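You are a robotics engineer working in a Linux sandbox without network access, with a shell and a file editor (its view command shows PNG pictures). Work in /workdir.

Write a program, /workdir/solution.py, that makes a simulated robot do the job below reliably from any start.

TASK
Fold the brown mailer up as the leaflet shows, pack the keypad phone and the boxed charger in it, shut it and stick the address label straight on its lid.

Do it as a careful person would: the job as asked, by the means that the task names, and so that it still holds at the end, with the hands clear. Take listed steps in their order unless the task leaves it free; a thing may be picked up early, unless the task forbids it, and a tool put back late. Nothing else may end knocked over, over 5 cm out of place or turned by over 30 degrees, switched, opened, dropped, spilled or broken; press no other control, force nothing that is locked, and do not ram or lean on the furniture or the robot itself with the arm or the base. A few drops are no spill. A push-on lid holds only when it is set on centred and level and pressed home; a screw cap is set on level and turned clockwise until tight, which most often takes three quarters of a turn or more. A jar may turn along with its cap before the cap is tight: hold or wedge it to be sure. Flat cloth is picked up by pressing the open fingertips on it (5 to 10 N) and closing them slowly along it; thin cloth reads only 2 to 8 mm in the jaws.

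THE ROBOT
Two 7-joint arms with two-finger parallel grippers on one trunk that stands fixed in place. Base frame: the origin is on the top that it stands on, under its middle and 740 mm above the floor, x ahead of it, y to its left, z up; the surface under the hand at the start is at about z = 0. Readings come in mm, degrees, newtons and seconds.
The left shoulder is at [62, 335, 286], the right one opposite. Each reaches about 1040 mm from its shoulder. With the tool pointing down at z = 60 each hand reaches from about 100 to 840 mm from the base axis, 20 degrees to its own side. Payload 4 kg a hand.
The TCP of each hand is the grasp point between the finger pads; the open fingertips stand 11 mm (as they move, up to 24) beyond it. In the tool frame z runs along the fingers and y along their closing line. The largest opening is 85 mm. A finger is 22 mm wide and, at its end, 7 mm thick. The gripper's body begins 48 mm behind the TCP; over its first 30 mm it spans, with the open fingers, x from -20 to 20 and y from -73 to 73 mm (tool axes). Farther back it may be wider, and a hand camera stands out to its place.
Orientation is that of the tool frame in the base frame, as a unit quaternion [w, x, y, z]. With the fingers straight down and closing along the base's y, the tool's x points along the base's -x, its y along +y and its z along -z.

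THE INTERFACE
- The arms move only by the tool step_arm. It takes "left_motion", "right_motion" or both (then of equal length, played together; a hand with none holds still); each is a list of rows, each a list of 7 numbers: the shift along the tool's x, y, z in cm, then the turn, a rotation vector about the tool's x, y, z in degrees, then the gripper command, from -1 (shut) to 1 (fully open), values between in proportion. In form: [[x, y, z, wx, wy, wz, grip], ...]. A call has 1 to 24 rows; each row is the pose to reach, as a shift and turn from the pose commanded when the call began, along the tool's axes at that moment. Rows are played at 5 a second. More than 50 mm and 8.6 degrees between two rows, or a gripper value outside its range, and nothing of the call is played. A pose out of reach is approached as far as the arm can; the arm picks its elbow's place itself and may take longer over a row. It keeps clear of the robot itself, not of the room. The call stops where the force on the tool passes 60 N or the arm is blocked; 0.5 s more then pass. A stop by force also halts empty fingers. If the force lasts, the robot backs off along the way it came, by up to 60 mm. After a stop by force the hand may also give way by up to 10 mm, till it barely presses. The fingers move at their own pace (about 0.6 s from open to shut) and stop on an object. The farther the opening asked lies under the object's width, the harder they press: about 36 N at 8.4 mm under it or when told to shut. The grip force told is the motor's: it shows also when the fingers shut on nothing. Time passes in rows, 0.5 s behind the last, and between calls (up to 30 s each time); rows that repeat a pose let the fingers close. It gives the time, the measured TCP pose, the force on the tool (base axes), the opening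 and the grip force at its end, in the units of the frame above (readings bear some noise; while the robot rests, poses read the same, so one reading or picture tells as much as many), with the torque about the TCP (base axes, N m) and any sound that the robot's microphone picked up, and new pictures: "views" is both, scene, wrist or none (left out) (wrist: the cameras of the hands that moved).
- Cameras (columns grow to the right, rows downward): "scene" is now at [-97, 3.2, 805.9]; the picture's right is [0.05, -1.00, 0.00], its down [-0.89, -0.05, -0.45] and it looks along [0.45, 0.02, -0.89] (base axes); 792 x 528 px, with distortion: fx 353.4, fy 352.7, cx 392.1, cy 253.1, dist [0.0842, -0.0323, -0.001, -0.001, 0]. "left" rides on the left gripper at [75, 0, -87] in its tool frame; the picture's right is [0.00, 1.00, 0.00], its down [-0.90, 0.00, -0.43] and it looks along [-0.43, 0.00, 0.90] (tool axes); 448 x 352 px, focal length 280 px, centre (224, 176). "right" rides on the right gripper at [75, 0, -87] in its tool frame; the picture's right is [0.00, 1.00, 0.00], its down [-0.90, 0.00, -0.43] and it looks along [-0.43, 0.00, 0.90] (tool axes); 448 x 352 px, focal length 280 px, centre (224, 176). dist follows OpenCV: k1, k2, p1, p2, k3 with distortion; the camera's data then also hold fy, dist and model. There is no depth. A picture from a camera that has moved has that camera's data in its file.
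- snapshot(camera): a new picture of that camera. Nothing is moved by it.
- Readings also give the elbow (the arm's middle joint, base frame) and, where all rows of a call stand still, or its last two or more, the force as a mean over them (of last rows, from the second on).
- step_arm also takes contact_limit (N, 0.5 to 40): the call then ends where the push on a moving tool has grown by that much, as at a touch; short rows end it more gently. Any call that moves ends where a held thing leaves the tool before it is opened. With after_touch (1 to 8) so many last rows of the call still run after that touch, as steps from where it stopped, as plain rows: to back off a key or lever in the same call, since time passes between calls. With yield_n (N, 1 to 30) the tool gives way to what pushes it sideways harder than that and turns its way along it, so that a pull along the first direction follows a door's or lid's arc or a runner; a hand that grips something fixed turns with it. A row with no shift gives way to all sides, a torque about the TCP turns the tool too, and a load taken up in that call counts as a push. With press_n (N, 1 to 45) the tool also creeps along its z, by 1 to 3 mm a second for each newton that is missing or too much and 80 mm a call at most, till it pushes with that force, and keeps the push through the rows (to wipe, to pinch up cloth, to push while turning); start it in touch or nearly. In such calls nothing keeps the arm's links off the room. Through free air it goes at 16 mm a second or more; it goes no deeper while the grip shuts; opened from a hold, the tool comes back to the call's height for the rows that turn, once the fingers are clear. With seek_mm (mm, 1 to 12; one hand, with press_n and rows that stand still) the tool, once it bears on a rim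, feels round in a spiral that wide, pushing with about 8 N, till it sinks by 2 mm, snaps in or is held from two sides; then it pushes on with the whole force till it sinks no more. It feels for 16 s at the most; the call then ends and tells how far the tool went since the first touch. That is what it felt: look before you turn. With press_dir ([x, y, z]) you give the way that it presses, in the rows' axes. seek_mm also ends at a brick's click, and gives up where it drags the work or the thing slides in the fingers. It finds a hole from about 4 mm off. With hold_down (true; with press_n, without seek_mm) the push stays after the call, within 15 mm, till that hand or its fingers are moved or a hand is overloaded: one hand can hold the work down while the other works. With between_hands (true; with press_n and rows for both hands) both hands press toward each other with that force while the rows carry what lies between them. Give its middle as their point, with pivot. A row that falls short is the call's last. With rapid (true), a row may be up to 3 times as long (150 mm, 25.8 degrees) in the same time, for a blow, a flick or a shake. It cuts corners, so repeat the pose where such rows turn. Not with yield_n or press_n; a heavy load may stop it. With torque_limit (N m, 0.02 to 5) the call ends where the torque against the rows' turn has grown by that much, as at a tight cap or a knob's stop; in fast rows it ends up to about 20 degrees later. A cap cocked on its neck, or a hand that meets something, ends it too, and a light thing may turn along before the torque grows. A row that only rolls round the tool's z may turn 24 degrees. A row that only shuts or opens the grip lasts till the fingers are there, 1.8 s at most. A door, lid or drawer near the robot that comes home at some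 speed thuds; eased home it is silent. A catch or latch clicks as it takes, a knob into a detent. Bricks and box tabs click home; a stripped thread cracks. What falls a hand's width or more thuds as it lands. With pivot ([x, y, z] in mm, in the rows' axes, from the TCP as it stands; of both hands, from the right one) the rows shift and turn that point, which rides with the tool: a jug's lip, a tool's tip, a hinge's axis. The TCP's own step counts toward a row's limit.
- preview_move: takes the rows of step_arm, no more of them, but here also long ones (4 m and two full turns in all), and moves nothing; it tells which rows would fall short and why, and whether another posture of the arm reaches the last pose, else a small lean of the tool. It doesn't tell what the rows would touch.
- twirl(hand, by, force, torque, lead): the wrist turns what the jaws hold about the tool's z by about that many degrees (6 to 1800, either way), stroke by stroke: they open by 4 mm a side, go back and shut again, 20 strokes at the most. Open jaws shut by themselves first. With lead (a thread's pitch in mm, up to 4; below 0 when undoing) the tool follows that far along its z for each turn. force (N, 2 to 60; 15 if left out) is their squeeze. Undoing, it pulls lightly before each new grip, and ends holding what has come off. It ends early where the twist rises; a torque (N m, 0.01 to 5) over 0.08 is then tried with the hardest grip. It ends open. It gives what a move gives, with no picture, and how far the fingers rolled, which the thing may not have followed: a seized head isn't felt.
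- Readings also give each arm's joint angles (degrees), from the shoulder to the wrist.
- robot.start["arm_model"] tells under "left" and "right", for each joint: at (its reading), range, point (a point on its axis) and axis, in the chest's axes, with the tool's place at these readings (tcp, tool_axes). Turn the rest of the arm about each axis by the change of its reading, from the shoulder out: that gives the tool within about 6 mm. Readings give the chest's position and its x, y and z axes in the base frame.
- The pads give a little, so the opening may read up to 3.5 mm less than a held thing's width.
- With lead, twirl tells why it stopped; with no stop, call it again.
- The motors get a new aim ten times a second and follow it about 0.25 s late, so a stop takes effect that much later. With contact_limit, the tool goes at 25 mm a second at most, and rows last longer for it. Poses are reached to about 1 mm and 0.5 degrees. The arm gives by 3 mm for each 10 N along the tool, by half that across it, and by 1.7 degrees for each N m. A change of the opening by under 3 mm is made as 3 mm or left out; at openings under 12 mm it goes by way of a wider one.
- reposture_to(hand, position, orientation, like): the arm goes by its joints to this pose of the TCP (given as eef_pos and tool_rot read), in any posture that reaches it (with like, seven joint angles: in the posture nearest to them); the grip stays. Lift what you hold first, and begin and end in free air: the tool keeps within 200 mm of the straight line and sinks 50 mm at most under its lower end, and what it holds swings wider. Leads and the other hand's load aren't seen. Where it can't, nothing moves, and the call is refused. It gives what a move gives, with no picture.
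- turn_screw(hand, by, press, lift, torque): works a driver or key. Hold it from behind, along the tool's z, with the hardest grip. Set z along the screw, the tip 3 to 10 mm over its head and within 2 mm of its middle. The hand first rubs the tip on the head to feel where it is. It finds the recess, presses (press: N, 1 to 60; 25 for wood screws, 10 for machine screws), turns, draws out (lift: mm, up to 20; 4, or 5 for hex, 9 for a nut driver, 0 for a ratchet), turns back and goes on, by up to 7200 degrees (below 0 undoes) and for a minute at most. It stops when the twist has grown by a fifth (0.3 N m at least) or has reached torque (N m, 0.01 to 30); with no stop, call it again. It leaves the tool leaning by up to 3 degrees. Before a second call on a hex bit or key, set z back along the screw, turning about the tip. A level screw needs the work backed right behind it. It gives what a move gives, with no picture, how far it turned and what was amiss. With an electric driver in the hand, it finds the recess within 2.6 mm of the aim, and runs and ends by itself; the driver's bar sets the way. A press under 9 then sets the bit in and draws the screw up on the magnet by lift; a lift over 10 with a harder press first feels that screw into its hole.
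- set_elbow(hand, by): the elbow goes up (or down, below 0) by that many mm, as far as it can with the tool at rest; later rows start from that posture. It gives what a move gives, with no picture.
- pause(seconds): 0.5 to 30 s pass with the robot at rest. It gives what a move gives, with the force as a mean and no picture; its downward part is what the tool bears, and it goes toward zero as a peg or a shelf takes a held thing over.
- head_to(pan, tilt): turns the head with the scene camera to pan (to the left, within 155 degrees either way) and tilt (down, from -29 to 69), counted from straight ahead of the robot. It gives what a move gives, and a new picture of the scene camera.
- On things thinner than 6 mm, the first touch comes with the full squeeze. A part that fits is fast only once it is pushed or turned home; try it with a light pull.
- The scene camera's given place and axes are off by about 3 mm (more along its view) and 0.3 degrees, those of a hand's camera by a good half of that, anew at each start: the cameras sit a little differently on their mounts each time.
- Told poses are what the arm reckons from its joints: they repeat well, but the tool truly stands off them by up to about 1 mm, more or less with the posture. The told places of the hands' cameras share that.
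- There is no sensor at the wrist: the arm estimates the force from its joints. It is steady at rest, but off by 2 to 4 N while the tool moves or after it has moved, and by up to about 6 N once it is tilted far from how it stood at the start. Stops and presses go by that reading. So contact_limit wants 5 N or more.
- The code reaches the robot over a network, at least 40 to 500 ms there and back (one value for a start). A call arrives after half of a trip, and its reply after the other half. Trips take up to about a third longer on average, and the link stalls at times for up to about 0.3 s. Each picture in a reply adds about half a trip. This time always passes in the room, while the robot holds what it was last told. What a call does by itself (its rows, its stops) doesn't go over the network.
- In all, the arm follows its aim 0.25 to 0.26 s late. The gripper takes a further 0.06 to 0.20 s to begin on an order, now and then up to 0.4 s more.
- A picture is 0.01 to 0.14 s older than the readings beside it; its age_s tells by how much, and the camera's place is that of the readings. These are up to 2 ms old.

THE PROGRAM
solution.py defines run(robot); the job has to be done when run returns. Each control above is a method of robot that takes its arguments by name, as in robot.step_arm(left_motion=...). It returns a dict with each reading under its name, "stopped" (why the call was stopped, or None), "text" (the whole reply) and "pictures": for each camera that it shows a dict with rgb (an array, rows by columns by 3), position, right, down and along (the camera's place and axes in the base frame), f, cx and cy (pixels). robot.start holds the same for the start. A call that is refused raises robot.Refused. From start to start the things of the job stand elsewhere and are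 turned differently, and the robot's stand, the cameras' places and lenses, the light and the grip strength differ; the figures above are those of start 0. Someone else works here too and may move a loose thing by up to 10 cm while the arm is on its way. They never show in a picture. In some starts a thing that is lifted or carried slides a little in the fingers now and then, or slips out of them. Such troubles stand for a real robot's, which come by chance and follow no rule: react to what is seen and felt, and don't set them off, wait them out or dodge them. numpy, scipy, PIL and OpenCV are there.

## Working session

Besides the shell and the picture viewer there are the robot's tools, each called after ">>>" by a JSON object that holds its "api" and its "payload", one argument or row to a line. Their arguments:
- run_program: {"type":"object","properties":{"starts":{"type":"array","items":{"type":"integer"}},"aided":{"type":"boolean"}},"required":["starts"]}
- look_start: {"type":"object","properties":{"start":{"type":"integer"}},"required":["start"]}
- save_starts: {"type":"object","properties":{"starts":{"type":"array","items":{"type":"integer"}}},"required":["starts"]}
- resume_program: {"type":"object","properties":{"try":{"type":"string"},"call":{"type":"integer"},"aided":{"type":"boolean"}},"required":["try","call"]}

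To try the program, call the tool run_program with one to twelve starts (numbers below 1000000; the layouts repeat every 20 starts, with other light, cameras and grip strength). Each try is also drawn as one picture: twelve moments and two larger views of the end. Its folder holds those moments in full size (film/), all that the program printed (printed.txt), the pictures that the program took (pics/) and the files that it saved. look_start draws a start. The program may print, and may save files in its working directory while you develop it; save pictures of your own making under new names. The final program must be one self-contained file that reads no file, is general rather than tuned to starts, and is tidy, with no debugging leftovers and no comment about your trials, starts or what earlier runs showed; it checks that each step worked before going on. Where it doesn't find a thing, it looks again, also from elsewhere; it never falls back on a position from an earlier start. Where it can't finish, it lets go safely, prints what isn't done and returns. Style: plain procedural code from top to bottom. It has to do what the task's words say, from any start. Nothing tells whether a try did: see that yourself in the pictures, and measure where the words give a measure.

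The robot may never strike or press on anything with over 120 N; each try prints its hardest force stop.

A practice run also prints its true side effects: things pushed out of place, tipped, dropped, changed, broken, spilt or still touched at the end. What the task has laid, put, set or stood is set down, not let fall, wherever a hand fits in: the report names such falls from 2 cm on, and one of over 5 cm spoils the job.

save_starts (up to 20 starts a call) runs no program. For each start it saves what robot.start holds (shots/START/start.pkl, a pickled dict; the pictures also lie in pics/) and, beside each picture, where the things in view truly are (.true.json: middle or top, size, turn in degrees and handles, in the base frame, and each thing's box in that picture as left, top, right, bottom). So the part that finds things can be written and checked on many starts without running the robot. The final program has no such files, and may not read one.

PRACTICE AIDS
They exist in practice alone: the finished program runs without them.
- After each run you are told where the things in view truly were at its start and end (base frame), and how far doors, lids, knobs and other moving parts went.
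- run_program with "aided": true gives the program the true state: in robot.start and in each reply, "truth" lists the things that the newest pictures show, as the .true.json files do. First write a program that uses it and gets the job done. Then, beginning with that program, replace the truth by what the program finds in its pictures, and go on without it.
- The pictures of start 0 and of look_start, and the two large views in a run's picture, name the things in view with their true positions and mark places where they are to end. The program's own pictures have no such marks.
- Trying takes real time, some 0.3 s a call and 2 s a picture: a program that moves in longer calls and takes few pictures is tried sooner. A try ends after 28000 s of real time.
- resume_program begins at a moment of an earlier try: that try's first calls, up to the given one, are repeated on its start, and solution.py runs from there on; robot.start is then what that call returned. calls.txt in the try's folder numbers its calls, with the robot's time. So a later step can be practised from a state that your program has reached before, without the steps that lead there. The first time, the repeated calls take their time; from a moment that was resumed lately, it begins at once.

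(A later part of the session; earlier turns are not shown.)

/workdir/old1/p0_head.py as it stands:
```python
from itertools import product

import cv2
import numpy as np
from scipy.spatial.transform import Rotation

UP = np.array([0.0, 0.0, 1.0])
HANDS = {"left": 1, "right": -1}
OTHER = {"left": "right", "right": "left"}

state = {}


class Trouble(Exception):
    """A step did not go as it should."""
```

```bash
cd /workdir; cat dev/p0_head.py dev/p1_geom.py
```

```text
"""Fold a mailer from its flat blank, pack a phone and a charger in it, shut it and label it.

Lengths are in mm and angles in degrees. A pose is (position, rotation matrix, opening). A spot is (x, y, yaw) on
the table. In the mailer's frame u runs along its front wall and v toward its lid; a side is the sign of u.
"""
from itertools import permutations, product

import cv2
import numpy as np
from scipy.spatial.transform import Rotation

UP = np.array([0.0, 0.0, 1.0])
HANDS = {"left": 1, "right": -1}
OTHER = {"left": "right", "right": "left"}
SIZES = {"phone": (112, 47, 16), "charger": (74, 44, 24)}

state = {}


class Trouble(Exception):
    """A step did not go as it should."""


def check(condition, complaint):
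    if not condition:
        raise Trouble(complaint)


# ------------------------------------------------------------------ geometry

def vec(*values):
    return np.array(values, float)


def unit(v):
    return np.asarray(v, float) / np.linalg.norm(v)


def cos_sin(degrees):
    return np.cos(np.radians(degrees)), np.sin(np.radians(degrees))


def wrap(degrees, period=360):
    return (degrees + period / 2) % period - period / 2


def turn(axis, degrees):
    cross = np.cross(np.eye(3), unit(axis))
    c, s = cos_sin(degrees)
    return np.eye(3) + np.multiply.outer(s, cross) + np.multiply.outer(1 - c, cross @ cross)


def yawed(degrees):
    return turn(UP, degrees)


def angle_between(a, b):
    return np.degrees(Rotation.from_matrix(a.T @ b).magnitude())


def placed(spot, points):
    """Points given in the frame of a spot (x, y, yaw), in the base frame."""
    return np.asarray(points, float) @ yawed(spot[2]).T + [spot[0], spot[1], 0]


def within(spot, points):
    """Points given in the base frame, in the frame of a spot."""
    return (np.asarray(points, float) - [spot[0], spot[1], 0]) @ yawed(spot[2])


def grid(centre, extent, step):
    xs, ys = np.meshgrid(*(centre[i] + np.arange(-extent[i], extent[i] + 1.0, step) for i in (0, 1)))
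    return np.c_[xs.ravel(), ys.ravel(), 0 * xs.ravel()]


def tool(camera, lean_u=0, lean_v=0):
    """Fingers down, the camera toward an azimuth, the hand's body leaned toward +u and +v."""
    lean = Rotation.from_rotvec(np.radians([-lean_v, lean_u, 0])).as_matrix()
    return lean @ yawed(camera) @ np.diag([1.0, -1.0, -1.0])


def reach(width):
    """How far the fingertips stand beyond the TCP."""
    return np.sqrt(57.5 ** 2 - (width / 2 - 5.7) ** 2) - 33.3


def tips(point, R, width=0, y=0):
    """The pose that puts the fingertips' plane, at y along the closing line, on a point."""
    return np.asarray(point, float) - R @ vec(0, y, reach(width)), R, width


def on(spot, pose):
    return placed(spot, pose[0]), yawed(spot[2]) @ pose[1], pose[2]


def shifted(pose, by):
    return pose[0] + by, pose[1], pose[2]


def raised(pose, z):
    return shifted(pose, UP * max(0, z - pose[0][2]))


def opened(pose, width):
    return pose[0], pose[1], width


def swung(pose, point, axis, degrees):
    """A pose turned about an axis through a point."""
    T = turn(axis, degrees)
    return point + T @ (pose[0] - point), T @ pose[1], pose[2]


def blend(a, b, t):
    spin = Rotation.from_matrix(a[1].T @ b[1]).as_rotvec()
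    return a[0] + (b[0] - a[0]) * t, a[1] @ Rotation.from_rotvec(spin * t).as_matrix(), a[2] + (b[2] - a[2]) * t


def stacked(poses, axis=0):
    return [np.expand_dims(np.array(part), axis) for part in zip(*poses)]


# ------------------------------------------------------- arms and obstacles

SHOULDER = vec(60, 330, 286)
UPPER_ARM, FOREARM, HAND = 421, 314, 310
HAND_BALLS = np.array([[0, 0, 10, 12], [0, 0, -10, 16], [0, 16, -32, 20], [0, -16, -32, 20], [0, 42, -66, 26],
                       [0, -42, -66, 26], [0, 0, -100, 42], [0, 0, -150, 45], [0, 0, -200, 47], [0, 0, -255, 47],
                       [0, 0, -310, 55], [75, 0, -95, 28], [45, 0, -185, 38]], float)


def posture(hand, p, R):
    """Joint angles, elbow and wrist with the elbow straight up; p and R may be stacks of poses."""
    mirror = vec(1, HANDS[hand], 1)
    p, R = p * mirror, R * np.outer(mirror, mirror)
    span = p - R[..., 2] * HAND - SHOULDER
    length = np.clip(np.linalg.norm(span, axis=-1), 120, UPPER_ARM + FOREARM - 1)
    heading = np.degrees(np.arctan2(span[..., 1], span[..., 0]))
    bend = np.degrees(np.arccos((length ** 2 - UPPER_ARM ** 2 - FOREARM ** 2) / (2 * UPPER_ARM * FOREARM)))
    pitch = np.degrees(np.arctan2(np.hypot(span[..., 0], span[..., 1]), span[..., 2])
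                       - np.arccos((UPPER_ARM ** 2 + length ** 2 - FOREARM ** 2) / (2 * UPPER_ARM * length)))
    W = np.swapaxes(yawed(heading) @ turn([0, 1, 0], pitch + bend), -1, -2) @ R @ yawed(180)
    wrist = np.degrees([np.arctan2(W[..., 1, 2], W[..., 0, 2]), np.arccos(np.clip(W[..., 2, 2], -1, 1)),
                        np.arctan2(W[..., 2, 1], -W[..., 2, 0])])
    elbow = SHOULDER + (yawed(heading) @ turn([0, 1, 0], pitch))[..., 2] * UPPER_ARM
    return np.stack([-heading, pitch, 0 * pitch, bend, *wrist], -1), elbow * mirror, (SHOULDER + span) * mirror


def pose_of(hand, q):
    """The poses for stacked joint angles with the elbow straight up."""
    mirror = vec(1, HANDS[hand], 1)
    upper = yawed(-q[..., 0]) @ turn([0, 1, 0], q[..., 1])
    fore = upper @ turn([0, 1, 0], q[..., 3])
    R = fore @ yawed(q[..., 4]) @ turn([0, 1, 0], q[..., 5]) @ yawed(q[..., 6] + 180)
    p = SHOULDER + upper[..., 2] * UPPER_ARM + fore[..., 2] * FOREARM + R[..., 2] * HAND
    return p * mirror, R * np.outer(mirror, mirror)


def body(hand, pose):
    """Balls (centres, radii) that cover an arm, and its margin to the joints' ends in about mm."""
    p, R = pose[:2]
    q, elbow, wrist = posture(hand, p, R)
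    shoulder = SHOULDER * [1, HANDS[hand], 1]
    links = [shoulder + (elbow - shoulder) * t for t in (0.4, 0.6, 0.8, 1)]
    links += [elbow + (wrist - elbow) * t for t in (0.2, 0.4, 0.6, 0.8)]
    balls = p[..., None, :] + HAND_BALLS[:, :3] @ np.swapaxes(R, -1, -2)
    margin = np.min([6 * (144 - q[..., 3]), 724 - np.linalg.norm(wrist - shoulder, axis=-1), 3 * (q[..., 5] - 12),
                     3 * (114 - q[..., 5]), 2 * (150 - abs(q[..., 4])), 3 * (165 - abs(q[..., 6]))], axis=0)
    return np.concatenate([balls, np.stack(links, -2)], -2), np.r_[HAND_BALLS[:, 3], [52] * 8], margin


def solid(spot, planes):
    """A convex obstacle from planes (nx, ny, nz, offset) given in the frame of a spot."""
    planes = np.array(planes, float)
    normals = planes[:, :3] @ yawed(spot[2]).T
    return normals, planes[:, 3] + normals @ vec(spot[0], spot[1], 0)


def block(spot, size):
    a, b = size[0] / 2, size[1] / 2
    return solid(spot, [[1, 0, 0, a], [-1, 0, 0, a], [0, 1, 0, b], [0, -1, 0, b], [0, 0, 1, size[2]]])


def distance(points, solids):
    gaps = [(points @ normals.T - offsets).max(-1) for normals, offsets in solids]
    return np.min(gaps, axis=0) if gaps else np.full(points.shape[:-1], 1e3)


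def walls(mat):
    """The two walls and the leaflet in their corner, from the spot of the green mat."""
    return [solid(mat, [[-1, 0, 0, -315]]), solid(mat, [[0, -1, 0, -610]]),
            solid(mat, [[-0.94, 0, 0.34, -85], [0, -1, 0, -120], [0, 0, 1, 270]])]


def furniture(feeder=True):
    """What must not be touched: the walls, the leaflet, the robot's own stand and the label's feeder."""
    solids = state["walls"] + [block((-10, 0, 0), (110, 90, 900))]
    solids += [block((60, 330 * side, 0), (96, 96, 200)) for side in (1, -1)]
    if feeder and "label" in state:
        solids.append(block((*placed(state["label"], [0, 25, 0])[:2], state["label"][2]), (122, 144, 78)))
    return solids


def loose():
    """The names of the things that lie on the table, waiting to be packed."""
    return [name for name in SIZES if name in state and name not in state["packed"]]


def loose_solids(but=None):
    return [block(state[name], SIZES[name]) for name in loose() if name != but]


def clearance(poses, solids, only=None, joints=True):
    """The least room that arms in these poses have: to the solids, to each other and in their joints."""
    arms = [body(hand, pose) for hand, pose in poses.items()]
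    gaps = [np.minimum(np.where(joints, margin, 1e3), (distance(centres, solids) - radii).min(-1))
            for hand, (centres, radii, margin) in zip(poses, arms) if only in (None, hand)]
    if len(arms) == 2:
        (a, ra, _), (b, rb, _) = arms
        gaps.append((np.linalg.norm(a[..., :, None, :] - b[..., None, :, :], axis=-1) - ra[:, None] - rb).min((-1, -2)))
    return np.min(np.broadcast_arrays(*gaps), axis=0)


def room_at(origins, yaw, outline, stances, solids):
    """The least room for an outline and for the hands' stances in its frame, at each of many origins."""
    turning = yawed(yaw)
    gaps = [distance(origins[:, None] + outline @ turning.T, solids).min(1)]
    for stance in stances:
        gaps.append(clearance({hand: (origins + turning @ pose[0], turning @ pose[1]) for hand, pose in stance.items()}, solids))
    return np.min(gaps, axis=0)
```

```bash
cd /workdir; cat dev/p2_move.py
```

```text
# -------------------------------------------------------------------- motion

def call(control, **arguments):
    try:
        reply = getattr(state["robot"], control)(**arguments)
    except state["robot"].Refused as refusal:
        raise Trouble(str(refusal))
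    if "left_eef_pos" in reply:
        state["reading"] = reply
    state["clicks"] += reply["text"].count("click")
    return reply


def pause(seconds):
    call("pause", seconds=seconds)


def measured(hand):
    w, x, y, z = state["reading"][hand + "_tool_rot"]
    return vec(*state["reading"][hand + "_eef_pos"]), Rotation.from_quat([x, y, z, w]).as_matrix()


def force(hand):
    return vec(*state["reading"][hand + "_force"])


def width(hand):
    return state["reading"][hand + "_width"]


def aim(hand):
    """The pose and opening that the hand was last told."""
    return state["aim"][hand]


def row(start, pose):
    shift = start[1].T @ (pose[0] - start[0]) / 10
    spin = np.degrees(Rotation.from_matrix(start[1].T @ pose[1]).as_rotvec())
    return [*map(float, shift), *map(float, spin), float(np.clip(pose[2] / 42.5 - 1, -1, 1))]


def elbow_drift(hand):
    """How far the elbow has swung from straight up."""
    return np.linalg.norm(posture(hand, *measured(hand))[1] - state["reading"][hand + "_elbow"])


def safe_rows(hand, poses):
    """Raise an elbow that has swung too far for its room. Tells how many rows it can then be left to itself."""
    room = distance(posture(hand, *stacked(poses)[:2])[1], state["walls"]).min() - 60
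    if elbow_drift(hand) > np.clip(room / 3, 18, 70):
        call("set_elbow", hand=hand, by=80)
    swings = [3 * angle_between(poses[0][1], pose[1]) + np.linalg.norm(pose[0] - poses[0][0]) / 4 for pose in poses[1:]]
    return max(1, np.count_nonzero(np.maximum.accumulate(swings) < max(30, room * 0.6)))


def move(ways, mm=45, degrees=8, may_stop=False, **options):
    """Take each hand through its list of poses, in step with the other. Tells whether a touch stopped it."""
    paths = {hand: [] for hand in ways}
    for k in range(max(map(len, ways.values()))):
        legs = {hand: ((paths[hand] or [aim(hand)])[-1], way[min(k, len(way) - 1)]) for hand, way in ways.items()}
        count = max(max(np.linalg.norm(b[0] - a[0]) / mm, angle_between(a[1], b[1]) / degrees) for a, b in legs.values())
        count = max(1, int(np.ceil(count - 1e-6)))
        for hand, (a, b) in legs.items():
            paths[hand] += [blend(a, b, (i + 1) / count) for i in range(count)]
    while any(paths.values()):
        count = min(safe_rows(hand, [aim(hand), *path[:24]]) for hand, path in paths.items())
        reply = call("step_arm", **{hand + "_motion": [row(aim(hand), pose) for pose in path[:count]]
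                                    for hand, path in paths.items()}, **options)
        stopped = reply["stopped"] or ("a pose was out of reach" if "out of reach" in reply["text"] else "")
        state["aim"].update({hand: path[count - 1] for hand, path in paths.items()})
        if stopped:
            rest_of_way = {hand: paths.get(hand, [aim(hand)] * count) for hand in HANDS}
            state["aim"].update({hand: (*measured(hand), aim(hand)[2]) for hand in (HANDS if reply["stopped"] else paths)})
            if "left the tool" in stopped and not state["load"]:
                done = int(reply["text"].split("stopped in row ")[1].split()[0]) - 1
                return move({hand: way[done:] for hand, way in rest_of_way.items()}, mm, degrees, may_stop, **options)
            check(may_stop, stopped)
            return True
        paths = {hand: path[count:] for hand, path in paths.items()}
    return False


def fly(ways):
    move(ways, mm=75, degrees=12, rapid=True)


def swing(hand, pose):
    """Go by the joints to a pose, with the elbow up."""
    x, y, z, w = map(float, Rotation.from_matrix(pose[1]).as_quat())
    reply = call("reposture_to", hand=hand, position=[float(v) for v in pose[0]], orientation=[w, x, y, z],
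                 like=[float(v) for v in posture(hand, *pose[:2])[0]])
    state["aim"][hand] = (*(measured(hand) if reply["stopped"] else pose[:2]), aim(hand)[2])
    check(not reply["stopped"], reply["stopped"])


def ceiling():
    """The height at which the hands pass over the mailer and the feeder, with what they carry."""
    hanging = {"phone": 15, "charger": 15, "label": 60}.get(state["load"], 0)
    return max(80, mailer((0, 0, 0), state["folds"])[..., 2].max()) + 25 + hanging


def high(pose):
    lowest = ((pose[0] + HAND_BALLS[:, :3] @ pose[1].T)[:, 2] - HAND_BALLS[:, 3]).min()
    return shifted(pose, UP * max(0, ceiling() - lowest))


def azimuth(pose):
    """The side of the hand on which its camera stands."""
    return np.degrees(np.arctan2(pose[1][1, 0], pose[1][0, 0]))


def rolls_far(a, b):
    return abs(np.degrees(Rotation.from_matrix(a[1].T @ b[1]).as_rotvec()[2])) > 35


def passed(hand, a, b):
    """The poses between two others: by the joints where the tool rolls far, else in a straight line."""
    if rolls_far(a, b):
        return list(zip(*pose_of(hand, np.linspace(posture(hand, *a[:2])[0], posture(hand, *b[:2])[0], 14)[1:]), [0] * 13))
    return [blend(a, b, t) for t in np.linspace(0, 1, 10)[1:]]


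def route(hand, start, goal, other):
    """The room on the best way from one high pose to another past the other hand, and that way."""
    def room(way):
        legs = [(passed(hand, a, b), not rolls_far(a, b)) for a, b in zip([start] + way, way)]
        return min(enough, *[clearance({hand: stacked(poses), OTHER[hand]: other}, solids, hand, straight).min()
                             for poses, straight in legs], clearance({hand: way[0]}, []))

    solids = furniture() + [solid((0, 0, 0), [[0, 0, 1, ceiling() - 45]])]
    enough = min(25, clearance({hand: goal, OTHER[hand]: other}, solids, hand) - 2,
                 clearance({hand: start, OTHER[hand]: other}, solids, hand, False) - 2)
    if room([goal]) >= enough:
        return enough, [goal]
    middle = blend(start, goal, 0.5)
    vias = [high((point + UP * z, tool(camera), start[2])) for point in grid((340, 200 * HANDS[hand]), (110, 240), 110)
            for z in (230, 340) for camera in (azimuth(start), azimuth(goal), 0)]
    vias += [shifted(pose, UP * z) for z in (0, 70, 150) for pose in (middle, (goal[0], *start[1:]), (start[0], *goal[1:]))]
    via = max(vias, key=lambda via: room([via, goal]) - np.linalg.norm(via[0] - middle[0]) / 60
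              - (angle_between(start[1], via[1]) + angle_between(via[1], goal[1])) / 60)
    return max(((room(way), way) for way in ([goal], [via, goal])), key=lambda option: option[0])


def cross(hand, way):
    for pose in way:
        if rolls_far(aim(hand), pose):
            swing(hand, pose)
        else:
            fly({hand: [opened(pose, aim(hand)[2])]})


def routes(goals):
    """The order in which the hands best cross to their goals, as (room, hand, way) for each."""
    def in_order(order):
        poses, plan = {hand: aim(hand) for hand in HANDS}, []
        for hand in order:
            room, way = route(hand, poses[hand], high(goals[hand]), poses[OTHER[hand]])
            plan.append((room, hand, way))
            poses[hand] = way[-1]
        return plan

    return max(map(in_order, permutations(goals)), key=lambda plan: min(room - 2 * len(way) for room, _, way in plan))


def fly_if_apart(goals):
    ways = {hand: [goal] for hand, goal in goals.items()
            if np.linalg.norm(goal[0] - aim(hand)[0]) + angle_between(goal[1], aim(hand)[1]) + abs(goal[2] - aim(hand)[2]) > 1}
    if ways:
        fly(ways)


def travel(goals):
    """Lift the hands, take them across one after the other and come down on the goals."""
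    fly_if_apart({hand: high(aim(hand)) for hand in goals})
    plan = routes(goals)
    if len(plan) == 2 and min(plan)[0] < 5:
        make_way(plan[0][1], [goals[plan[0][1]]])
        plan = routes(goals)
    check(min(plan)[0] > -25, "there is no clear way for the arm")
    for _, hand, way in plan:
        if np.linalg.norm(way[-1][0] - aim(hand)[0]) + angle_between(way[-1][1], aim(hand)[1]) > 1:
            cross(hand, way)
    fly_if_apart(goals)


def perch(hand, near, busy=()):
    """A high waiting pose near a point, clear of the furniture, of the other hand and of its poses to come."""
    places = [(point + UP * z, tool(camera), 0) for point in grid(near, (180, 180), 45) for z in (255, 330)
              for camera in (0, azimuth(aim(hand)))]
    room = clearance({hand: stacked(places), OTHER[hand]: stacked([aim(OTHER[hand]), *busy], 1)}, furniture(), only=hand)
    cost = [np.linalg.norm(p - [*near, 255]) / 8 + (angle_between(R, tool(0)) + angle_between(R, aim(hand)[1]) / 2) / 30
            for p, R, _ in places]
    return high(places[np.argmax(np.minimum(room.min(0), 50) - cost)])


def make_way(hand, poses):
    """Take the other hand out of the way of this one's poses to come, unless it is well clear of them."""
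    other = OTHER[hand]
    busy = [*poses, *map(high, poses), *passed(hand, high(aim(hand)), high(poses[0]))]
    fly_if_apart({other: high(aim(other))})
    if clearance({other: aim(other), hand: stacked(busy)}, [], only=other).min() < 35:
        travel({other: perch(other, (330, 340 * HANDS[other]), busy)})


def rest():
    """Bring both hands to where their cameras overlook the work."""
    goals = {}
    for hand, side in HANDS.items():
        goals[hand] = perch(hand, (370, 225 * side), list(goals.values()))
    travel(goals)
```

```bash
cd /workdir; cat dev/p3_see.py
```

```text
# -------------------------------------------------------------------- seeing

LOAD_BALLS = {"phone": [(x, 0, 22, 33) for x in (-10, 15, 40, 70)], "charger": [(0, 0, 16, 48)], "label": [(0, 0, 55, 110)]}


def robot_balls():
    """Balls (x, y, z, radius) that cover the robot as it stands, with its fingers and what they carry."""
    balls = [(-10, 0, z, 42) for z in range(0, 200, 40)]
    for hand, side in HANDS.items():
        (p, R), half = measured(hand), width(hand) / 2
        fingers = [(0, s * (half + out), reach(2 * half) - back, r) for s in (1, -1)
                   for out, back, r in ((3, 6, 14), (4, 20, 15), (8, 35, 17), (17, 50, 21), (24, 66, 24))]
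        if state["load"] in LOAD_BALLS and state["source"][0] == hand:
            fingers += LOAD_BALLS[state["load"]]
        balls += [(*(p + R @ ball[:3]), ball[3]) for ball in np.r_[fingers, HAND_BALLS[4:] * [1, 1, 1, 1.15]]]
        joints = [SHOULDER * [1, side, 0], SHOULDER * [1, side, 1], vec(*state["reading"][hand + "_elbow"]), p - R[:, 2] * HAND]
        balls += [(*point, 64) for a, b in zip(joints, joints[1:]) for point in np.linspace(a, b, 9)]
    return np.array(balls)


def white_balance(picture):
    """The colour of grey things in a camera's pictures, as logarithms."""
    colours = np.log(picture["rgb"][picture["rgb"].max(2) > 70] + 4.0)
    colours, grey = colours - colours[:, 1:2], vec(-0.01, 0, -0.1)
    for _ in range(3):
        grey = np.median(colours[np.linalg.norm(colours - grey, axis=1) < 0.16], axis=0)
    return grey


def view_of(camera, picture, mask_robot=True):
    """A picture without distortion, as maps of tints that are NaN where the robot hides the room."""
    f, centre, rgb = picture["f"], vec(picture["cx"], picture["cy"]) - 0.5, picture["rgb"].astype(np.float32)
    lens = [np.array([[f, 0, centre[0]], [0, fy, centre[1]], [0, 0, 1]]) for fy in (picture.get("fy", f), f)]
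    rgb, shown = (cv2.GaussianBlur(cv2.undistort(image, lens[0], vec(*picture.get("dist", [0] * 5)), None, lens[1]), (0, 0), 0.7)
                  for image in (rgb, np.ones(rgb.shape[:2], np.float32)))
    axes = np.array([picture["right"], picture["down"], picture["along"]], float).T
    place = picture["position"] + axes @ state["mount"][camera]
    hidden = shown < 0.9
    if mask_robot:
        rays = np.dstack([*(np.mgrid[:rgb.shape[0], :rgb.shape[1]][::-1, ::2, ::2] - centre[:, None, None]),
                          np.full(hidden[::2, ::2].shape, f)]) @ axes.T
        balls = robot_balls() - [*place, 0]
        tangents = (balls[:, :3] ** 2).sum(1) - balls[:, 3] ** 2
        cones = balls[tangents > 0, :3] / np.sqrt(tangents[tangents > 0, None])
        hidden |= np.kron((rays @ cones.T).max(2) > np.linalg.norm(rays, axis=2), np.ones((2, 2), bool))
    red, green, blue = np.moveaxis(np.log(rgb + 4) - state["grey"][camera], 2, 0)
    tints = {"brown": np.clip((red - blue - 0.26) / 0.24, -0.75, 0.25), "green": (green - red) / 0.4,
             "mat": np.clip((green - red) / 0.2 - 0.8, -0.4, 1.2) * (red - blue < 0.2), "white": blue / 0.3, "dark": -green / 0.5}
    return {"place": place, "axes": axes, "f": f, "centre": centre, "camera": camera,
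            **{name: np.where(hidden, np.nan, tint).astype(np.float32) for name, tint in tints.items()}}


def look(*cameras):
    return [view_of(camera, call("snapshot", camera=camera)["pictures"][camera]) for camera in cameras]


def pixels(view, points):
    local = (points - view["place"]) @ view["axes"]
    return view["centre"] + view["f"] * local[..., :2] / np.where(local[..., 2:] > 15, local[..., 2:], np.nan)


def sample(image, at):
    """An image's values at a table of pixels; NaN outside it."""
    return cv2.remap(image, np.nan_to_num(at, nan=-9).astype(np.float32), None, cv2.INTER_LINEAR, borderValue=np.nan)


def silhouette(view, parts):
    """The mask that convex parts cover in a view, and their outlines as pairs of point numbers."""
    mask, edges = np.zeros(view["dark"].shape, np.float32), [np.zeros((0, 2), int)]
    for k, part in enumerate(pixels(view, parts).astype(np.float32)):
        ahead = np.flatnonzero(~np.isnan(part[:, 0]))
        if len(ahead) > 2:
            ring = ahead[cv2.convexHull(part[ahead], returnPoints=False)[:, 0]]
            cv2.fillConvexPoly(mask, np.int32(part[ring] * 16), 1, shift=4)
            edges.append(k * len(part) + np.c_[ring, np.roll(ring, -1)])
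    return mask, np.concatenate(edges)


def edge_gaps(view, tint, shapes, mm):
    """Along the outline of the first shape: how far out the edge of a tint lies (NaN where there is none within
    mm), and how far out the outline of each other shape lies. Both are in mm at the shape's distance."""
    mask, edges = silhouette(view, shapes[0])
    ends = pixels(view, shapes.reshape(len(shapes), -1, 3))[:, edges]
    along = ends[0, :, 1] - ends[0, :, 0]
    lengths = np.hypot(*along.T)
    stations = np.arange(2.5, lengths.sum(), 5)
    edge = np.searchsorted(lengths.cumsum(), stations)
    share = ((lengths.cumsum()[edge] - stations) / lengths[edge])[:, None]
    points, normals = ends[:, edge, 0] * share + ends[:, edge, 1] * (1 - share), along[edge, ::-1] * [1, -1] / lengths[edge, None]
    if not len(edge):
        return np.zeros(0), np.zeros((0, len(shapes) - 1))

    def across(image, steps):
        return sample(image, points[0, :, None] + normals[:, None] * np.asarray(steps)[:, None])

    scale = view["f"] / np.linalg.norm(shapes[0][0].mean(0) - view["place"])
    steps = np.arange(-1 - round(max(3, mm * scale)), 2 + round(max(3, mm * scale)))
    drop = across(view[tint], steps - 1.5) - across(view[tint], steps + 1.5)
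    shown = (across(mask, [1.8, 4]).sum(1) < 0.5) & ~np.isnan(across(view[tint], [-4, 0, 4]).sum(1))
    peaks = (drop[:, 1:-1] >= drop[:, :-2]) & (drop[:, 1:-1] > drop[:, 2:]) & (drop[:, 1:-1] > 0.3)
    best = np.where(peaks, np.minimum(drop[:, 1:-1], 0.9) * (1 - 0.6 * abs(steps[1:-1]) / steps[-1]), 0).argmax(1)
    a, b, c = (drop[np.arange(len(best)), best + i] for i in range(3))
    gaps = np.where(peaks.any(1), steps[best + 1] + 0.5 * (c - a) / np.maximum(2 * b - a - c, 1e-6), np.nan)
    return gaps[shown] / scale, ((points[1:] - points[0]) * normals).sum(2).T[shown] / scale


def fit(shape, guess, spread, views, tint, ranges=(12, 8, 4, 2.5, 2.5)):
    """Adjust a shape's values till its outline lies on the edges of a tint. Also tells, for each view, at how
    many points the outline met an edge and at how many it did not."""
    values, prior = vec(*guess), np.diag(vec(*spread) ** -2)
    for mm in ranges:
        shapes = np.array([shape(values + nudge) for nudge in np.eye(len(values) + 1)[:, 1:] / 100])
        normal, pull, matches = prior.copy(), prior @ (guess - values), []
        for view in views:
            gaps, slopes = edge_gaps(view, tint, shapes, mm)
            found = ~np.isnan(gaps + slopes.sum(1))
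            weights = (0.01 if view["camera"] == "scene" else 0.1) / (1 + (1.5 * gaps[found] / mm) ** 2) ** 2
            normal += 1e4 * slopes[found].T * weights @ slopes[found]
            pull += 1e2 * slopes[found].T * weights @ gaps[found]
            matches.append((found.sum(), (~found).sum()))
        values += np.linalg.solve(normal, pull)
    return values, np.array(matches)


def prism(corners, low, high):
    """Points round the foot and the top of a convex polygon; as many for every polygon."""
    ring = np.array([*corners, corners[0]], float)
    stations = np.sort(np.r_[:len(corners), np.linspace(0, len(corners), 26 - len(corners))[1:-1]])
    x, y = (np.interp(stations, range(len(ring)), ring[:, i]) for i in (0, 1))
    return np.concatenate([np.c_[x, y, 0 * x + z] for z in (low, high)])


def oblong(x0, x1, y0, y1):
    return [(x0, y0), (x1, y0), (x1, y1), (x0, y1)]


def aim_camera(hand, picture):
    """Find how a hand's camera sits on its mount, from where it shows the dark faces of the open finger pads."""
    (p, R), half = measured(hand), width(hand) / 2
    face = vec((12.7, -38), (12.7, -4.6), (11.4, -1.8), (8.5, -0.6), (-6.1, -0.6), (-9, -1.8), (-10.3, -4.6), (-10.3, -38))
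    pads = p + np.array([prism(face + [0, reach(2 * half)], y, y)[:, [0, 2, 1]] for y in (half, -half)]) @ R.T
    view = view_of(hand, picture, mask_robot=False)
    state["mount"][hand] = fit(lambda off: pads - view["axes"] @ off, (0, 0, 0), (1.5, 1.5, 2), [view], "dark", (5, 5, 3, 2))[0]


def panels():
    """The blank's panels, each with the panel that it hangs on, its crease (point, way out) and its outline."""
    table = {"base": (None, None, None, oblong(-98.2, 98.2, -54, 54)),
             "front wall": ("base", (0, -54), (0, -1), oblong(-94.8, 94.8, -54, -117)),
             "back wall": ("base", (0, 54), (0, 1), oblong(-94.8, 94.8, 54, 117)),
             "lid": ("back wall", (0, 117), (0, 1), oblong(-87.3, 87.3, 117, 221.4)),
             "flap": ("lid", (0, 221.4), (0, 1), [(82.5, 221.4), (82.5, 262), (77, 273.5), (65, 279),
                                                 (-65, 279), (-77, 273.5), (-82.5, 262), (-82.5, 221.4)])}
    ear = vec((94.8, 57), (144, 57), (144, 98), (120, 113), (94.8, 115))
    wing = vec((87.3, 119), (97, 120), (117, 129), (130, 144), (141, 163), (141, 196), (87.3, 215))
    for side in (1, -1):
        for name, parent, outline in (("front ear", "front wall", ear * [1, -1]), ("back ear", "back wall", ear),
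                                      ("wing", "lid", wing), ("outer", "base", oblong(98.2, 161.3, -55.5, 55.5)),
                                      ("top", ("outer", side), oblong(161.3, 168.2, -55.5, 55.5)),
                                      ("inner", ("top", side), oblong(168.2, 228.5, -51, 51))):
            outline = vec(*outline) * [side, 1]
            table[name, side] = (parent, outline[0], (side, 0), outline)
    return {name: (parent, hinge, out, prism(outline, 0, 3)) for name, (parent, hinge, out, outline) in table.items()}


PANELS = panels()


def mailer(spot, folds):
    """The panels' points with the mailer at a spot and its creases folded by these angles."""
    frames = {"base": (yawed(spot[2]), vec(spot[0], spot[1], 0))}
    for name, (parent, hinge, out, _) in list(PANELS.items())[1:]:
        (R, p), hinge, bend = frames[parent], vec(*hinge, 1.5), turn([out[1], -out[0], 0], folds.get(name, 0))
        frames[name] = R @ bend, p + R @ (hinge - bend @ hinge)
    return np.array([PANELS[name][3] @ R.T + p for name, (R, p) in frames.items()])


def search(marks, views, origins, step, yaws):
    """The best matches for a pattern of marks, each as its score (above 0 where it shows) and its spot.

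    A mark is a tint with a row of points that have it and, mostly, a row of neighbours that have it less."""
    def best(origins, yaw):
        score = 0
        for view, (tint, *rows) in product(views, marks):
            values = [sample(view[tint], pixels(view, origins[:, None] + row @ yawed(yaw).T)) for row in rows]
            score += np.nan_to_num(np.clip(values[0] - values[1] - 0.5, -1, 0.5) if rows[1:] else values[0]).mean(1)
        return score.max() / len(marks), (*origins[score.argmax(), :2], yaw)

    leads = sorted(best(origins, yaw) for yaw in yaws)[-10:]
    return sorted((max(best(grid(spot, (step, step), step / 3), spot[2] + yaws.step * share)
                       for share in (-0.4, -0.2, 0, 0.2, 0.4)) for _, spot in leads), reverse=True)


def rim(tint, x0, x1, y0, y1, z, gap, sides=range(4)):
    """The mark for the sides of an oblong that has a tint."""
    rows = [vec(*oblong(x0 + g, x1 - g, y0 + g, y1 - g)) for g in (gap, -gap)]
    return (tint, *(np.array([(*(row[i] + (row[(i + 1) % 4] - row[i]) * t), z) for i in sides for t in (0.2, 0.4, 0.6, 0.8)])
                    for row in rows))


PHONE = [(56, 16), (49, 23.5), (-49, 23.5), (-56, 16), (-56, -16), (-49, -23.5), (49, -23.5), (56, -16)]
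FEEDER_TOP, LID_TOP = 75, 64
LOOKS = {"label": ("white", prism(oblong(-55, 55, -46, 46), FEEDER_TOP, FEEDER_TOP), 6, range(0, 360, 8)),
         "stuck label": ("white", prism(oblong(-55, 55, -46, 46), LID_TOP, LID_TOP), 6, range(0, 180, 6)),
         "phone": ("dark", prism(PHONE, 3, 16), 8, range(0, 180, 10)),
         "charger": ("white", prism(oblong(-37, 37, -22, 10.5), 24, 24), 6, range(0, 360, 10))}
MARKS = {"label": [rim("white", -55, 55, -46, 46, FEEDER_TOP, 5), rim("dark", -60, 60, 46, 96, FEEDER_TOP, 9)],
         "stuck label": [rim("white", -55, 55, -46, 46, LID_TOP, 4)],
         "phone": [rim("dark", -58, 58, -26, 26, 12, 10), rim("dark", -56.5, 56.5, -24, 24, 12, 3.5)],
         "charger": [rim("white", -37, 37, -22, 10.5, 24, 6), rim("green", -37, 37, 10.5, 22, 24, 5.5, [0])]}


def find_mat(views):
    """The spots that the nearly square mat may have, given that the table faces the robot."""
    marks = [rim("green", -227, 227, -227, 227, 0, 22), ("mat", grid((0, 0), (207, 207), 46))]
    score, spot = search(marks, views, grid((400, 0), (160, 320), 18), 18, range(0, 90, 4))[0]
    check(score > 0.2, "the mat was not found")
    corners = prism(oblong(-220, 220, -234, 234), 0, 0)
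    return [tuple(fit(lambda v: placed(v, corners)[None], (*spot[:2], yaw), (20, 20, 20), views, "green", (24, 16, 10, 6, 4))[0])
            for yaw in wrap(spot[2] + 90 * np.arange(4)) if abs(yaw) < 65]


def find(name, views, centre, extent, solids=()):
    """The spot of a thing within an extent round a centre and outside some solids, or None."""
    tint, points, step, yaws = LOOKS[name]
    origins, sightings = grid(centre, extent, step), []
    for score, spot in search(MARKS[name], views, origins[distance(origins, solids) > 0], step, yaws):
        for _ in range(2):
            spot, matches = fit(lambda v: placed(v, points)[None], spot, (20, 20, 20), views, tint, (9, 6, 4, 2.5))
        found, missed = matches.sum(0)
        sightings.append((convincing(score, found, missed), (found - 3 * missed) * (1 + score), tuple(spot)))
    return max(sightings)[2] if max(sightings)[0] else None


def convincing(score, found, missed):
    return score > 0.1 and found > max(3 * missed, 20, 6 / score)


def seek(name, likely):
    """Look for a thing from where the hands are, then from one place after another, the likeliest first."""
    places = sorted(grid((330, 80), (110, 500), 200)[:, :2], key=lambda place: np.linalg.norm(place - likely[:2]))
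    for place in [None] + places[:8]:
        if place is not None:
            hand = "left" if place[1] > 0 else "right"
            make_way(hand, [(vec(*place, 255), tool(0), 0)])
            travel({hand: perch(hand, place)})
        spot = find(name, look(*HANDS, "scene"), (340, 0.6 * likely[1]), (300, 520), furniture(feeder=name != "label"))
        if spot:
            state[name] = spot
            return
    raise Trouble(f"the {name} was not found")


def brown_vote(views, more, less=None):
    """How far, from -1 to 1, the brown in the pictures bears out one shape against another or against none."""
    votes = []
    for view in views:
        mask = silhouette(view, more)[0]
        weights = 2 * mask - cv2.dilate(mask, np.ones((15, 15))) if less is None else mask - silhouette(view, less)[0]
        votes.append((weights * np.sign(view["brown"] + 0.25))[weights != 0])
    votes = np.concatenate(votes)
    return np.nansum(votes) / max(300, np.count_nonzero(~np.isnan(votes)))


def fit_mailer(views, spread=(5, 5, 2), proof=0.1):
    """Bring the mailer's spot and the angles of its folded creases up to date, with a fold that has just set."""
    folds, hoped = state["folds"], {**state["folds"], **state["pending"]}
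    if state["pending"] and brown_vote(views, mailer(state["box"], hoped), mailer(state["box"], folds)) > proof:
        folds, state["folds"], state["pending"] = hoped, hoped, {}
    values, matches = fit(lambda v: mailer(v[:3], dict(zip(folds, v[3:]))), (*state["box"], *folds.values()),
                          (*spread, *[5] * len(folds)), views, "brown")
    spot, folds = tuple(values[:3]), dict(zip(folds, values[3:]))
    check(agrees(views, mailer(spot, folds), matches), "the mailer is not where it was")
    state.update(box=spot, folds=folds)
    parts, scene = mailer(spot, folds), views[-1]
    state["mount"]["scene"] += fit(lambda off: parts - scene["axes"] @ off, (0, 0, 0), (8, 8, 8), [scene], "brown")[0]


def agrees(views, parts, matches):
    found, missed = matches.sum(0)
    return found > max(30, 1.2 * missed) and brown_vote(views, parts) > 0.5


def locate(*hands):
    fit_mailer(look(*hands, "scene"))


def confirm(*hands):
    """Make sure that the pictures do not speak against the fold just made."""
    fit_mailer(look(*hands, "scene"), proof=-0.1)
    check(not state["pending"], f"the fold did not set: {[*state['pending']]}")


def search_mailer(views):
    parts = [part for name, part in zip(PANELS, mailer((0, 0, 0), state["folds"])) if name[0] != "top"]
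    points = np.concatenate([0.35 * part.mean(0) + 0.65 * part[:24:4] for part in parts])
    state["box"] = search([("brown", points)], views, grid((350, 60), (250, 390), 12), 12, range(0, 360, 6))[0][1]
    fit_mailer(views, (20, 20, 10))
```

```bash
cd /workdir; sed -n 1,250p dev/p4_fold.py
```

```text
# ------------------------------------------------- holding and sliding the card

FRONT, BACK = -90, 90
WALL_REST = 80
ENDS = {"front wall": (-54, -1, 63), "flap": (221.4, 1, 57.6)}
ORIGINS = grid((365, 15), (195, 345), 15)


def box(pose):
    """A pose in the mailer's frame, in the base frame."""
    return on(state["box"], pose)


def angle(panel):
    return state["folds"].get(panel, 0)


def hand_at(side):
    return "left" if side > 0 else "right"


def half_extent(direction, R):
    """How far the shut fingertips reach out from their middle in a direction."""
    return 11 * abs(direction @ R[:, 0]) + 6 * abs(direction @ R[:, 1])


def approach(goals):
    """Bring hands to poses in the mailer's frame, and look whether it still lies where it did."""
    if len(goals) == 1:
        make_way(*[(hand, [box(pose)]) for hand, pose in goals.items()][0])
    before = state["box"]
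    travel({hand: box(pose) for hand, pose in goals.items()})
    locate(*goals)
    check(np.hypot(*vec(*before[:2]) - state["box"][:2]) < 15, "the mailer has moved")


def hold_pose(u, v, R, gap=0):
    return tips([u, v, 3 + gap + half_extent(UP, R)], R)


def hold(hand, u, v, R, newtons=35):
    """Press the card down on the table with the shut fingertips."""
    touch = box(hold_pose(u, v, R))
    give = touch[1] @ np.diag([0.25, 0.25, 0.43]) @ touch[1].T @ -UP
    move({hand: [touch, shifted(touch, give * newtons)]}, mm=12)
    missing = newtons - force(hand)[2]
    if abs(missing) > 8:
        move({hand: [shifted(aim(hand), give * np.clip(missing, -15, 25))]}, mm=6)
    check(force(hand)[2] > newtons / 2, "the holding hand found no support")


def let_go(hand):
    move({hand: [shifted(aim(hand), UP * 26)]}, mm=13)


def end_grip(name, camera=0):
    return tips([0, ENDS[name][0], 28], tool(camera))


def way_off(grip):
    """The open hand's way off an upright end that a grip is on: up, and out past the flap of an upright lid."""
    out, dodge = np.sign(grip[0][1]), 26 if state["locked"] and angle("lid") > -12 else 6
    return [opened(shifted(grip, vec(0, out * v, z)), 38) for v, z in ((3, 0), (6, 44), (dodge, 54), (dodge, 68))]


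def pinch(hand, grip):
    """Come down astride an upright end and shut the fingers on it."""
    move({hand: [box(pose) for pose in way_off(grip)[::-1] + [opened(grip, 38)]]}, mm=30)
    move({hand: [box(grip)]})
    check(1 < width(hand) < 6, "the fingers did not close on the card")


def release(hand, grip):
    move({hand: [box(grip)]})
    move({hand: [box(opened(grip, 38))]})
    move({hand: [box(pose) for pose in way_off(grip)]}, mm=30)


def outline(folds):
    """Points round the card, with the room for fingers at its sides."""
    return np.concatenate([mailer((0, 0, 0), folds)[:, 24::4].reshape(-1, 3), [(0, -66, 0)]])


def plan_slide(goal, points, handle):
    """The hand, its camera's side and the row of spots through which the mailer slides best to a goal."""
    start, origins, options = state["box"], ORIGINS, []
    hops = ((origins[:, None] - origins) ** 2).sum(-1) / 40
    firsts = [yaw for yaw in goal[2] + wrap(start[2] - goal[2]) + vec(-360, 0, 360) if abs(yaw - goal[2]) < 240]
    for hand, camera, first in product(HANDS, (0, 180), firsts):
        yaws = np.r_[[first] * 3, np.linspace(first, goal[2], int(abs(goal[2] - first) // 15) + 4), [goal[2]] * 3]
        stances = [{hand: pose} for pose in (end_grip(handle, camera), way_off(end_grip(handle, camera))[-1])]
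        cost, links = ((origins[:, :2] - start[:2]) ** 2).sum(1) / 40, []
        for yaw in yaws:
            fixed, things = (room_at(origins, yaw, points, stances, solids) for solids in (furniture(), loose_solids()))
            cost = cost + np.maximum(0, 25 - fixed) ** 2 * 4 + np.clip(20 - things, 0, 30) ** 2 / 4
            links.append((cost + hops).argmin(1))
            reached, cost = cost, (cost + hops).min(1)
        reached = reached + ((origins[:, :2] - goal[:2]) ** 2).sum(1) / 40
        index = [reached.argmin()]
        for link in links[-2::-1]:
            index.insert(0, link[index[0]])
        ends = min(clearance({hand: on(spot, stance[hand])}, furniture()) for spot in (start, goal) for stance in stances)
        spots = [(*origins[i, :2], yaw) for i, yaw in zip(index, yaws)] + [goal]
        rolls = abs(wrap(first + camera)) + abs(wrap(goal[2] + camera))
        options.append((reached.min() + max(0, 15 - ends) ** 2 * 20 + rolls / 2, hand, camera, spots))
    return min(options)[1:]


def slide(goal, fingertips):
    """Take the mailer by an upright end and slide it to a spot, clearing the way and the place for the fingertips."""
    handle, points = "front wall" if "front wall" in state["folds"] else "flap", outline(state["folds"])
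    hand, camera, spots = plan_slide(goal, points, handle)
    make_room(np.concatenate([placed(spot, points) for spot in spots] + [placed(goal, fingertips)]))
    grip = end_grip(handle, camera)
    make_way(hand, [box(grip)] + [on(spot, grip) for spot in spots])
    approach({hand: way_off(grip)[-1]})
    pinch(hand, grip)
    state["load"] = "mailer"
    move({hand: [on(spot, shifted(grip, UP)) for spot in spots]}, mm=30, degrees=4)
    state.update(box=goal, load=None)
    release(hand, grip)
    locate(hand)


def arrange(yaw, stances, other_room=lambda origins, yaw: 99):
    """Unless the mailer lies near a yaw with room for the card and the hands' stances, slide it to where it does."""
    def room(origins, yaw):
        return np.minimum(room_at(origins, yaw, points, stances, furniture()), other_room(origins, yaw))

    points, options = outline(state["folds"]), []
    fingertips = [pose[0] for stance in stances for pose in stance.values()]
    for swerve in range(-40, 31, 10):
        fixed, things = room(ORIGINS, yaw + swerve), room_at(ORIGINS, yaw + swerve, points, stances, loose_solids())
        score = np.minimum(fixed, 30) + 0.15 * np.clip(things, -20, 25) - abs(swerve) / 5
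        score -= np.linalg.norm(ORIGINS - [400, 0, 0], axis=1) / 40
        options.append((score.max(), fixed[score.argmax()], (*ORIGINS[score.argmax(), :2], yaw + swerve)))
    _, best, goal = max(options)
    swerve = wrap(state["box"][2] - yaw)
    if -45 < swerve < 35 and room(vec([*state["box"][:2], 0]), yaw + swerve) > min(15, best - 8):
        make_room(placed(state["box"], np.r_[points, fingertips]))
    else:
        slide(goal, fingertips)


# ------------------------------------------------------- the ends and the lid

def pusher(hinge, out, degrees, length, overlap, R, opening=0, y=0):
    """The pose in which a fingertip bears on the outside of a panel that stands at an angle."""
    c, s = cos_sin(degrees)
    along, normal, finger = out * c + UP * s, out * s - UP * c, -R[:, 2]
    edge = hinge + along * length + normal * 1.5
    if finger @ normal < 0:
        across = unit(out - finger * (out @ finger))
        point = edge - finger * overlap + across * half_extent(across, R)
    else:
        point = edge - along * overlap + normal * half_extent(normal, R)
    point[2] = max(point[2], 1.5 + half_extent(UP, R))
    return tips(point, R, opening, y)


def on_edge(hinge, out, degrees, radius, R):
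    """The pose in which the fingertips' inner corner is on an arc round a crease."""
    c, s = cos_sin(degrees)
    return tips(hinge * [1, 1, 0] + out * (half_extent(out, R) + radius * c) + UP * (radius * s - 2 + half_extent(UP, R)), R)


def peel(hand, hinge, out, length, R):
    """Lift a flat panel by the friction on its edge, till its crease takes a set. Tells whether the edge held."""
    def at(degrees, squeeze):
        return box(on_edge(hinge, out, degrees, length - squeeze, R))

    def push():
        return (force(hand) - slack) @ yawed(state["box"][2]) @ out

    move({hand: [shifted(at(0, -12), UP * 25), shifted(at(0, -9), UP * 4), at(0, -9)]}, mm=25)
    slack = force(hand)
    move({hand: [at(0, -1), at(0, 8), at(0, 8)]}, mm=12)
    squeeze = 8 + np.clip((15 - push()) / 2.3, -2, 6)
    move({hand: [at(degrees, squeeze) for degrees in range(0, 51, 5)]}, mm=7)
    held = push() > 6
    move({hand: [at(50, -20)]}, mm=15)
    return held


def scoop(hand, hinge, out, length, R, last, overlap=12, dwell=6):
    """Get under a panel that is off the table, push it over to an angle and let the crease set."""
    clear = hinge + out * (length + 24)
    way = [raised(tips(clear, R), aim(hand)[0][2]), tips(clear + UP * (2 + half_extent(UP, R)), R)]
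    way += [pusher(hinge, out, a, length, overlap, R) for a in [*range(10, last - 5, 15), last]]
    move({hand: [box(pose) for pose in way]})
    pause(dwell)
    move({hand: [box(pusher(hinge, out, a, length, overlap, R)) for a in np.linspace(last, last / 2, 5)[1:]]})


def plan_end(name):
    """Choose hands, places and leans for raising an end panel wherever the blank lies."""
    v, way, length = ENDS[name]
    out, options = vec(0, way, 0), []
    for u in (-62, -28, 28, 62):
        hinge = vec(u, v, 1.5)
        holds = [(u, v - 78 * way, tool(camera, 32 * cos_sin(toward)[0], -32 * way * cos_sin(toward)[1]))
                 for toward in (20, 55, 90, 125, 160) for camera in range(0, 360, 30)]
        holding = stacked([box(hold_pose(*h)) for h in holds])
        for worker, camera, lean in product(HANDS, (FRONT, BACK, 0, 180), (0, 20)):
            upright, leaning = tool(camera), tool(camera, 0, lean * way)
            work = [on_edge(hinge, out, 0, length + 12, upright), on_edge(hinge, out, 50, length - 10, upright)]
            work += [pusher(hinge, out, a, length, 12, leaning) for a in (50, 141)]
            work.append(tips(hinge + out * (length + 24), leaning))
            poses = {worker: stacked(map(box, work), 1), OTHER[worker]: holding}
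            room = clearance(poses, furniture() + loose_solids()).min(0)
            rolls = abs(wrap(camera + state["box"][2])) + np.degrees(np.arccos(holding[1][0, :, 0, 0]))
            score = np.minimum(room, 25) - rolls / 20
            options.append((score.max(), worker, hinge, upright, leaning, holds[score.argmax()]))
    return max(options, key=lambda option: option[0])


def raise_end(name):
    """Stand up the front wall or the tuck flap, while the other hand holds the blank down."""
    if name in state["folds"]:
        return
    _, worker, hinge, upright, leaning, holding = plan_end(name)
    holder, out, length = OTHER[worker], vec(0, ENDS[name][1], 0), ENDS[name][2]
    approach({holder: hold_pose(*holding, gap=15), worker: shifted(on_edge(hinge, out, 0, length + 15, upright), UP * 45)})
    hold(holder, *holding)
    check(any(peel(worker, hinge, out, length, upright) for _ in range(3)), f"the {name} did not come up")
    state["pending"] = {name: WALL_REST}
    scoop(worker, hinge, out, length, leaning, 141)
    let_go(holder)
    move({worker: [raised(aim(worker), 120)]})
    confirm(worker)


def raise_first_end():
    if not state["folds"]:
        raise_end(max(ENDS, key=lambda name: plan_end(name)[0]))


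def raise_second_end():
    """Lay the blank with its lid to the left, and raise the end that still lies flat."""
    stances = [{"left": pusher(vec(0, 54, 1.5), vec(0, 1, 0), 0, 195, 0, tool(0, 0, 25))},
               {"left": end_grip("flap"), "right": hold_pose(0, -12, tool(0))}]
    for name, (v, way, length) in ENDS.items():
        hinge, out, hand, R = vec(-28, v, 1.5), vec(0, way, 0), hand_at(way), tool(0, 0, 10 * way)
        if name not in state["folds"]:
            stances += [{hand: pose, OTHER[hand]: hold_pose(-28, v - 78 * way, tool(-60 * way, 0, -32 * way))} for pose in (
                tips(hinge + out * (length + 24), R), pusher(hinge, out, 141, length, 12, R))]
    arrange(0, stances)
    for name in ENDS:
```

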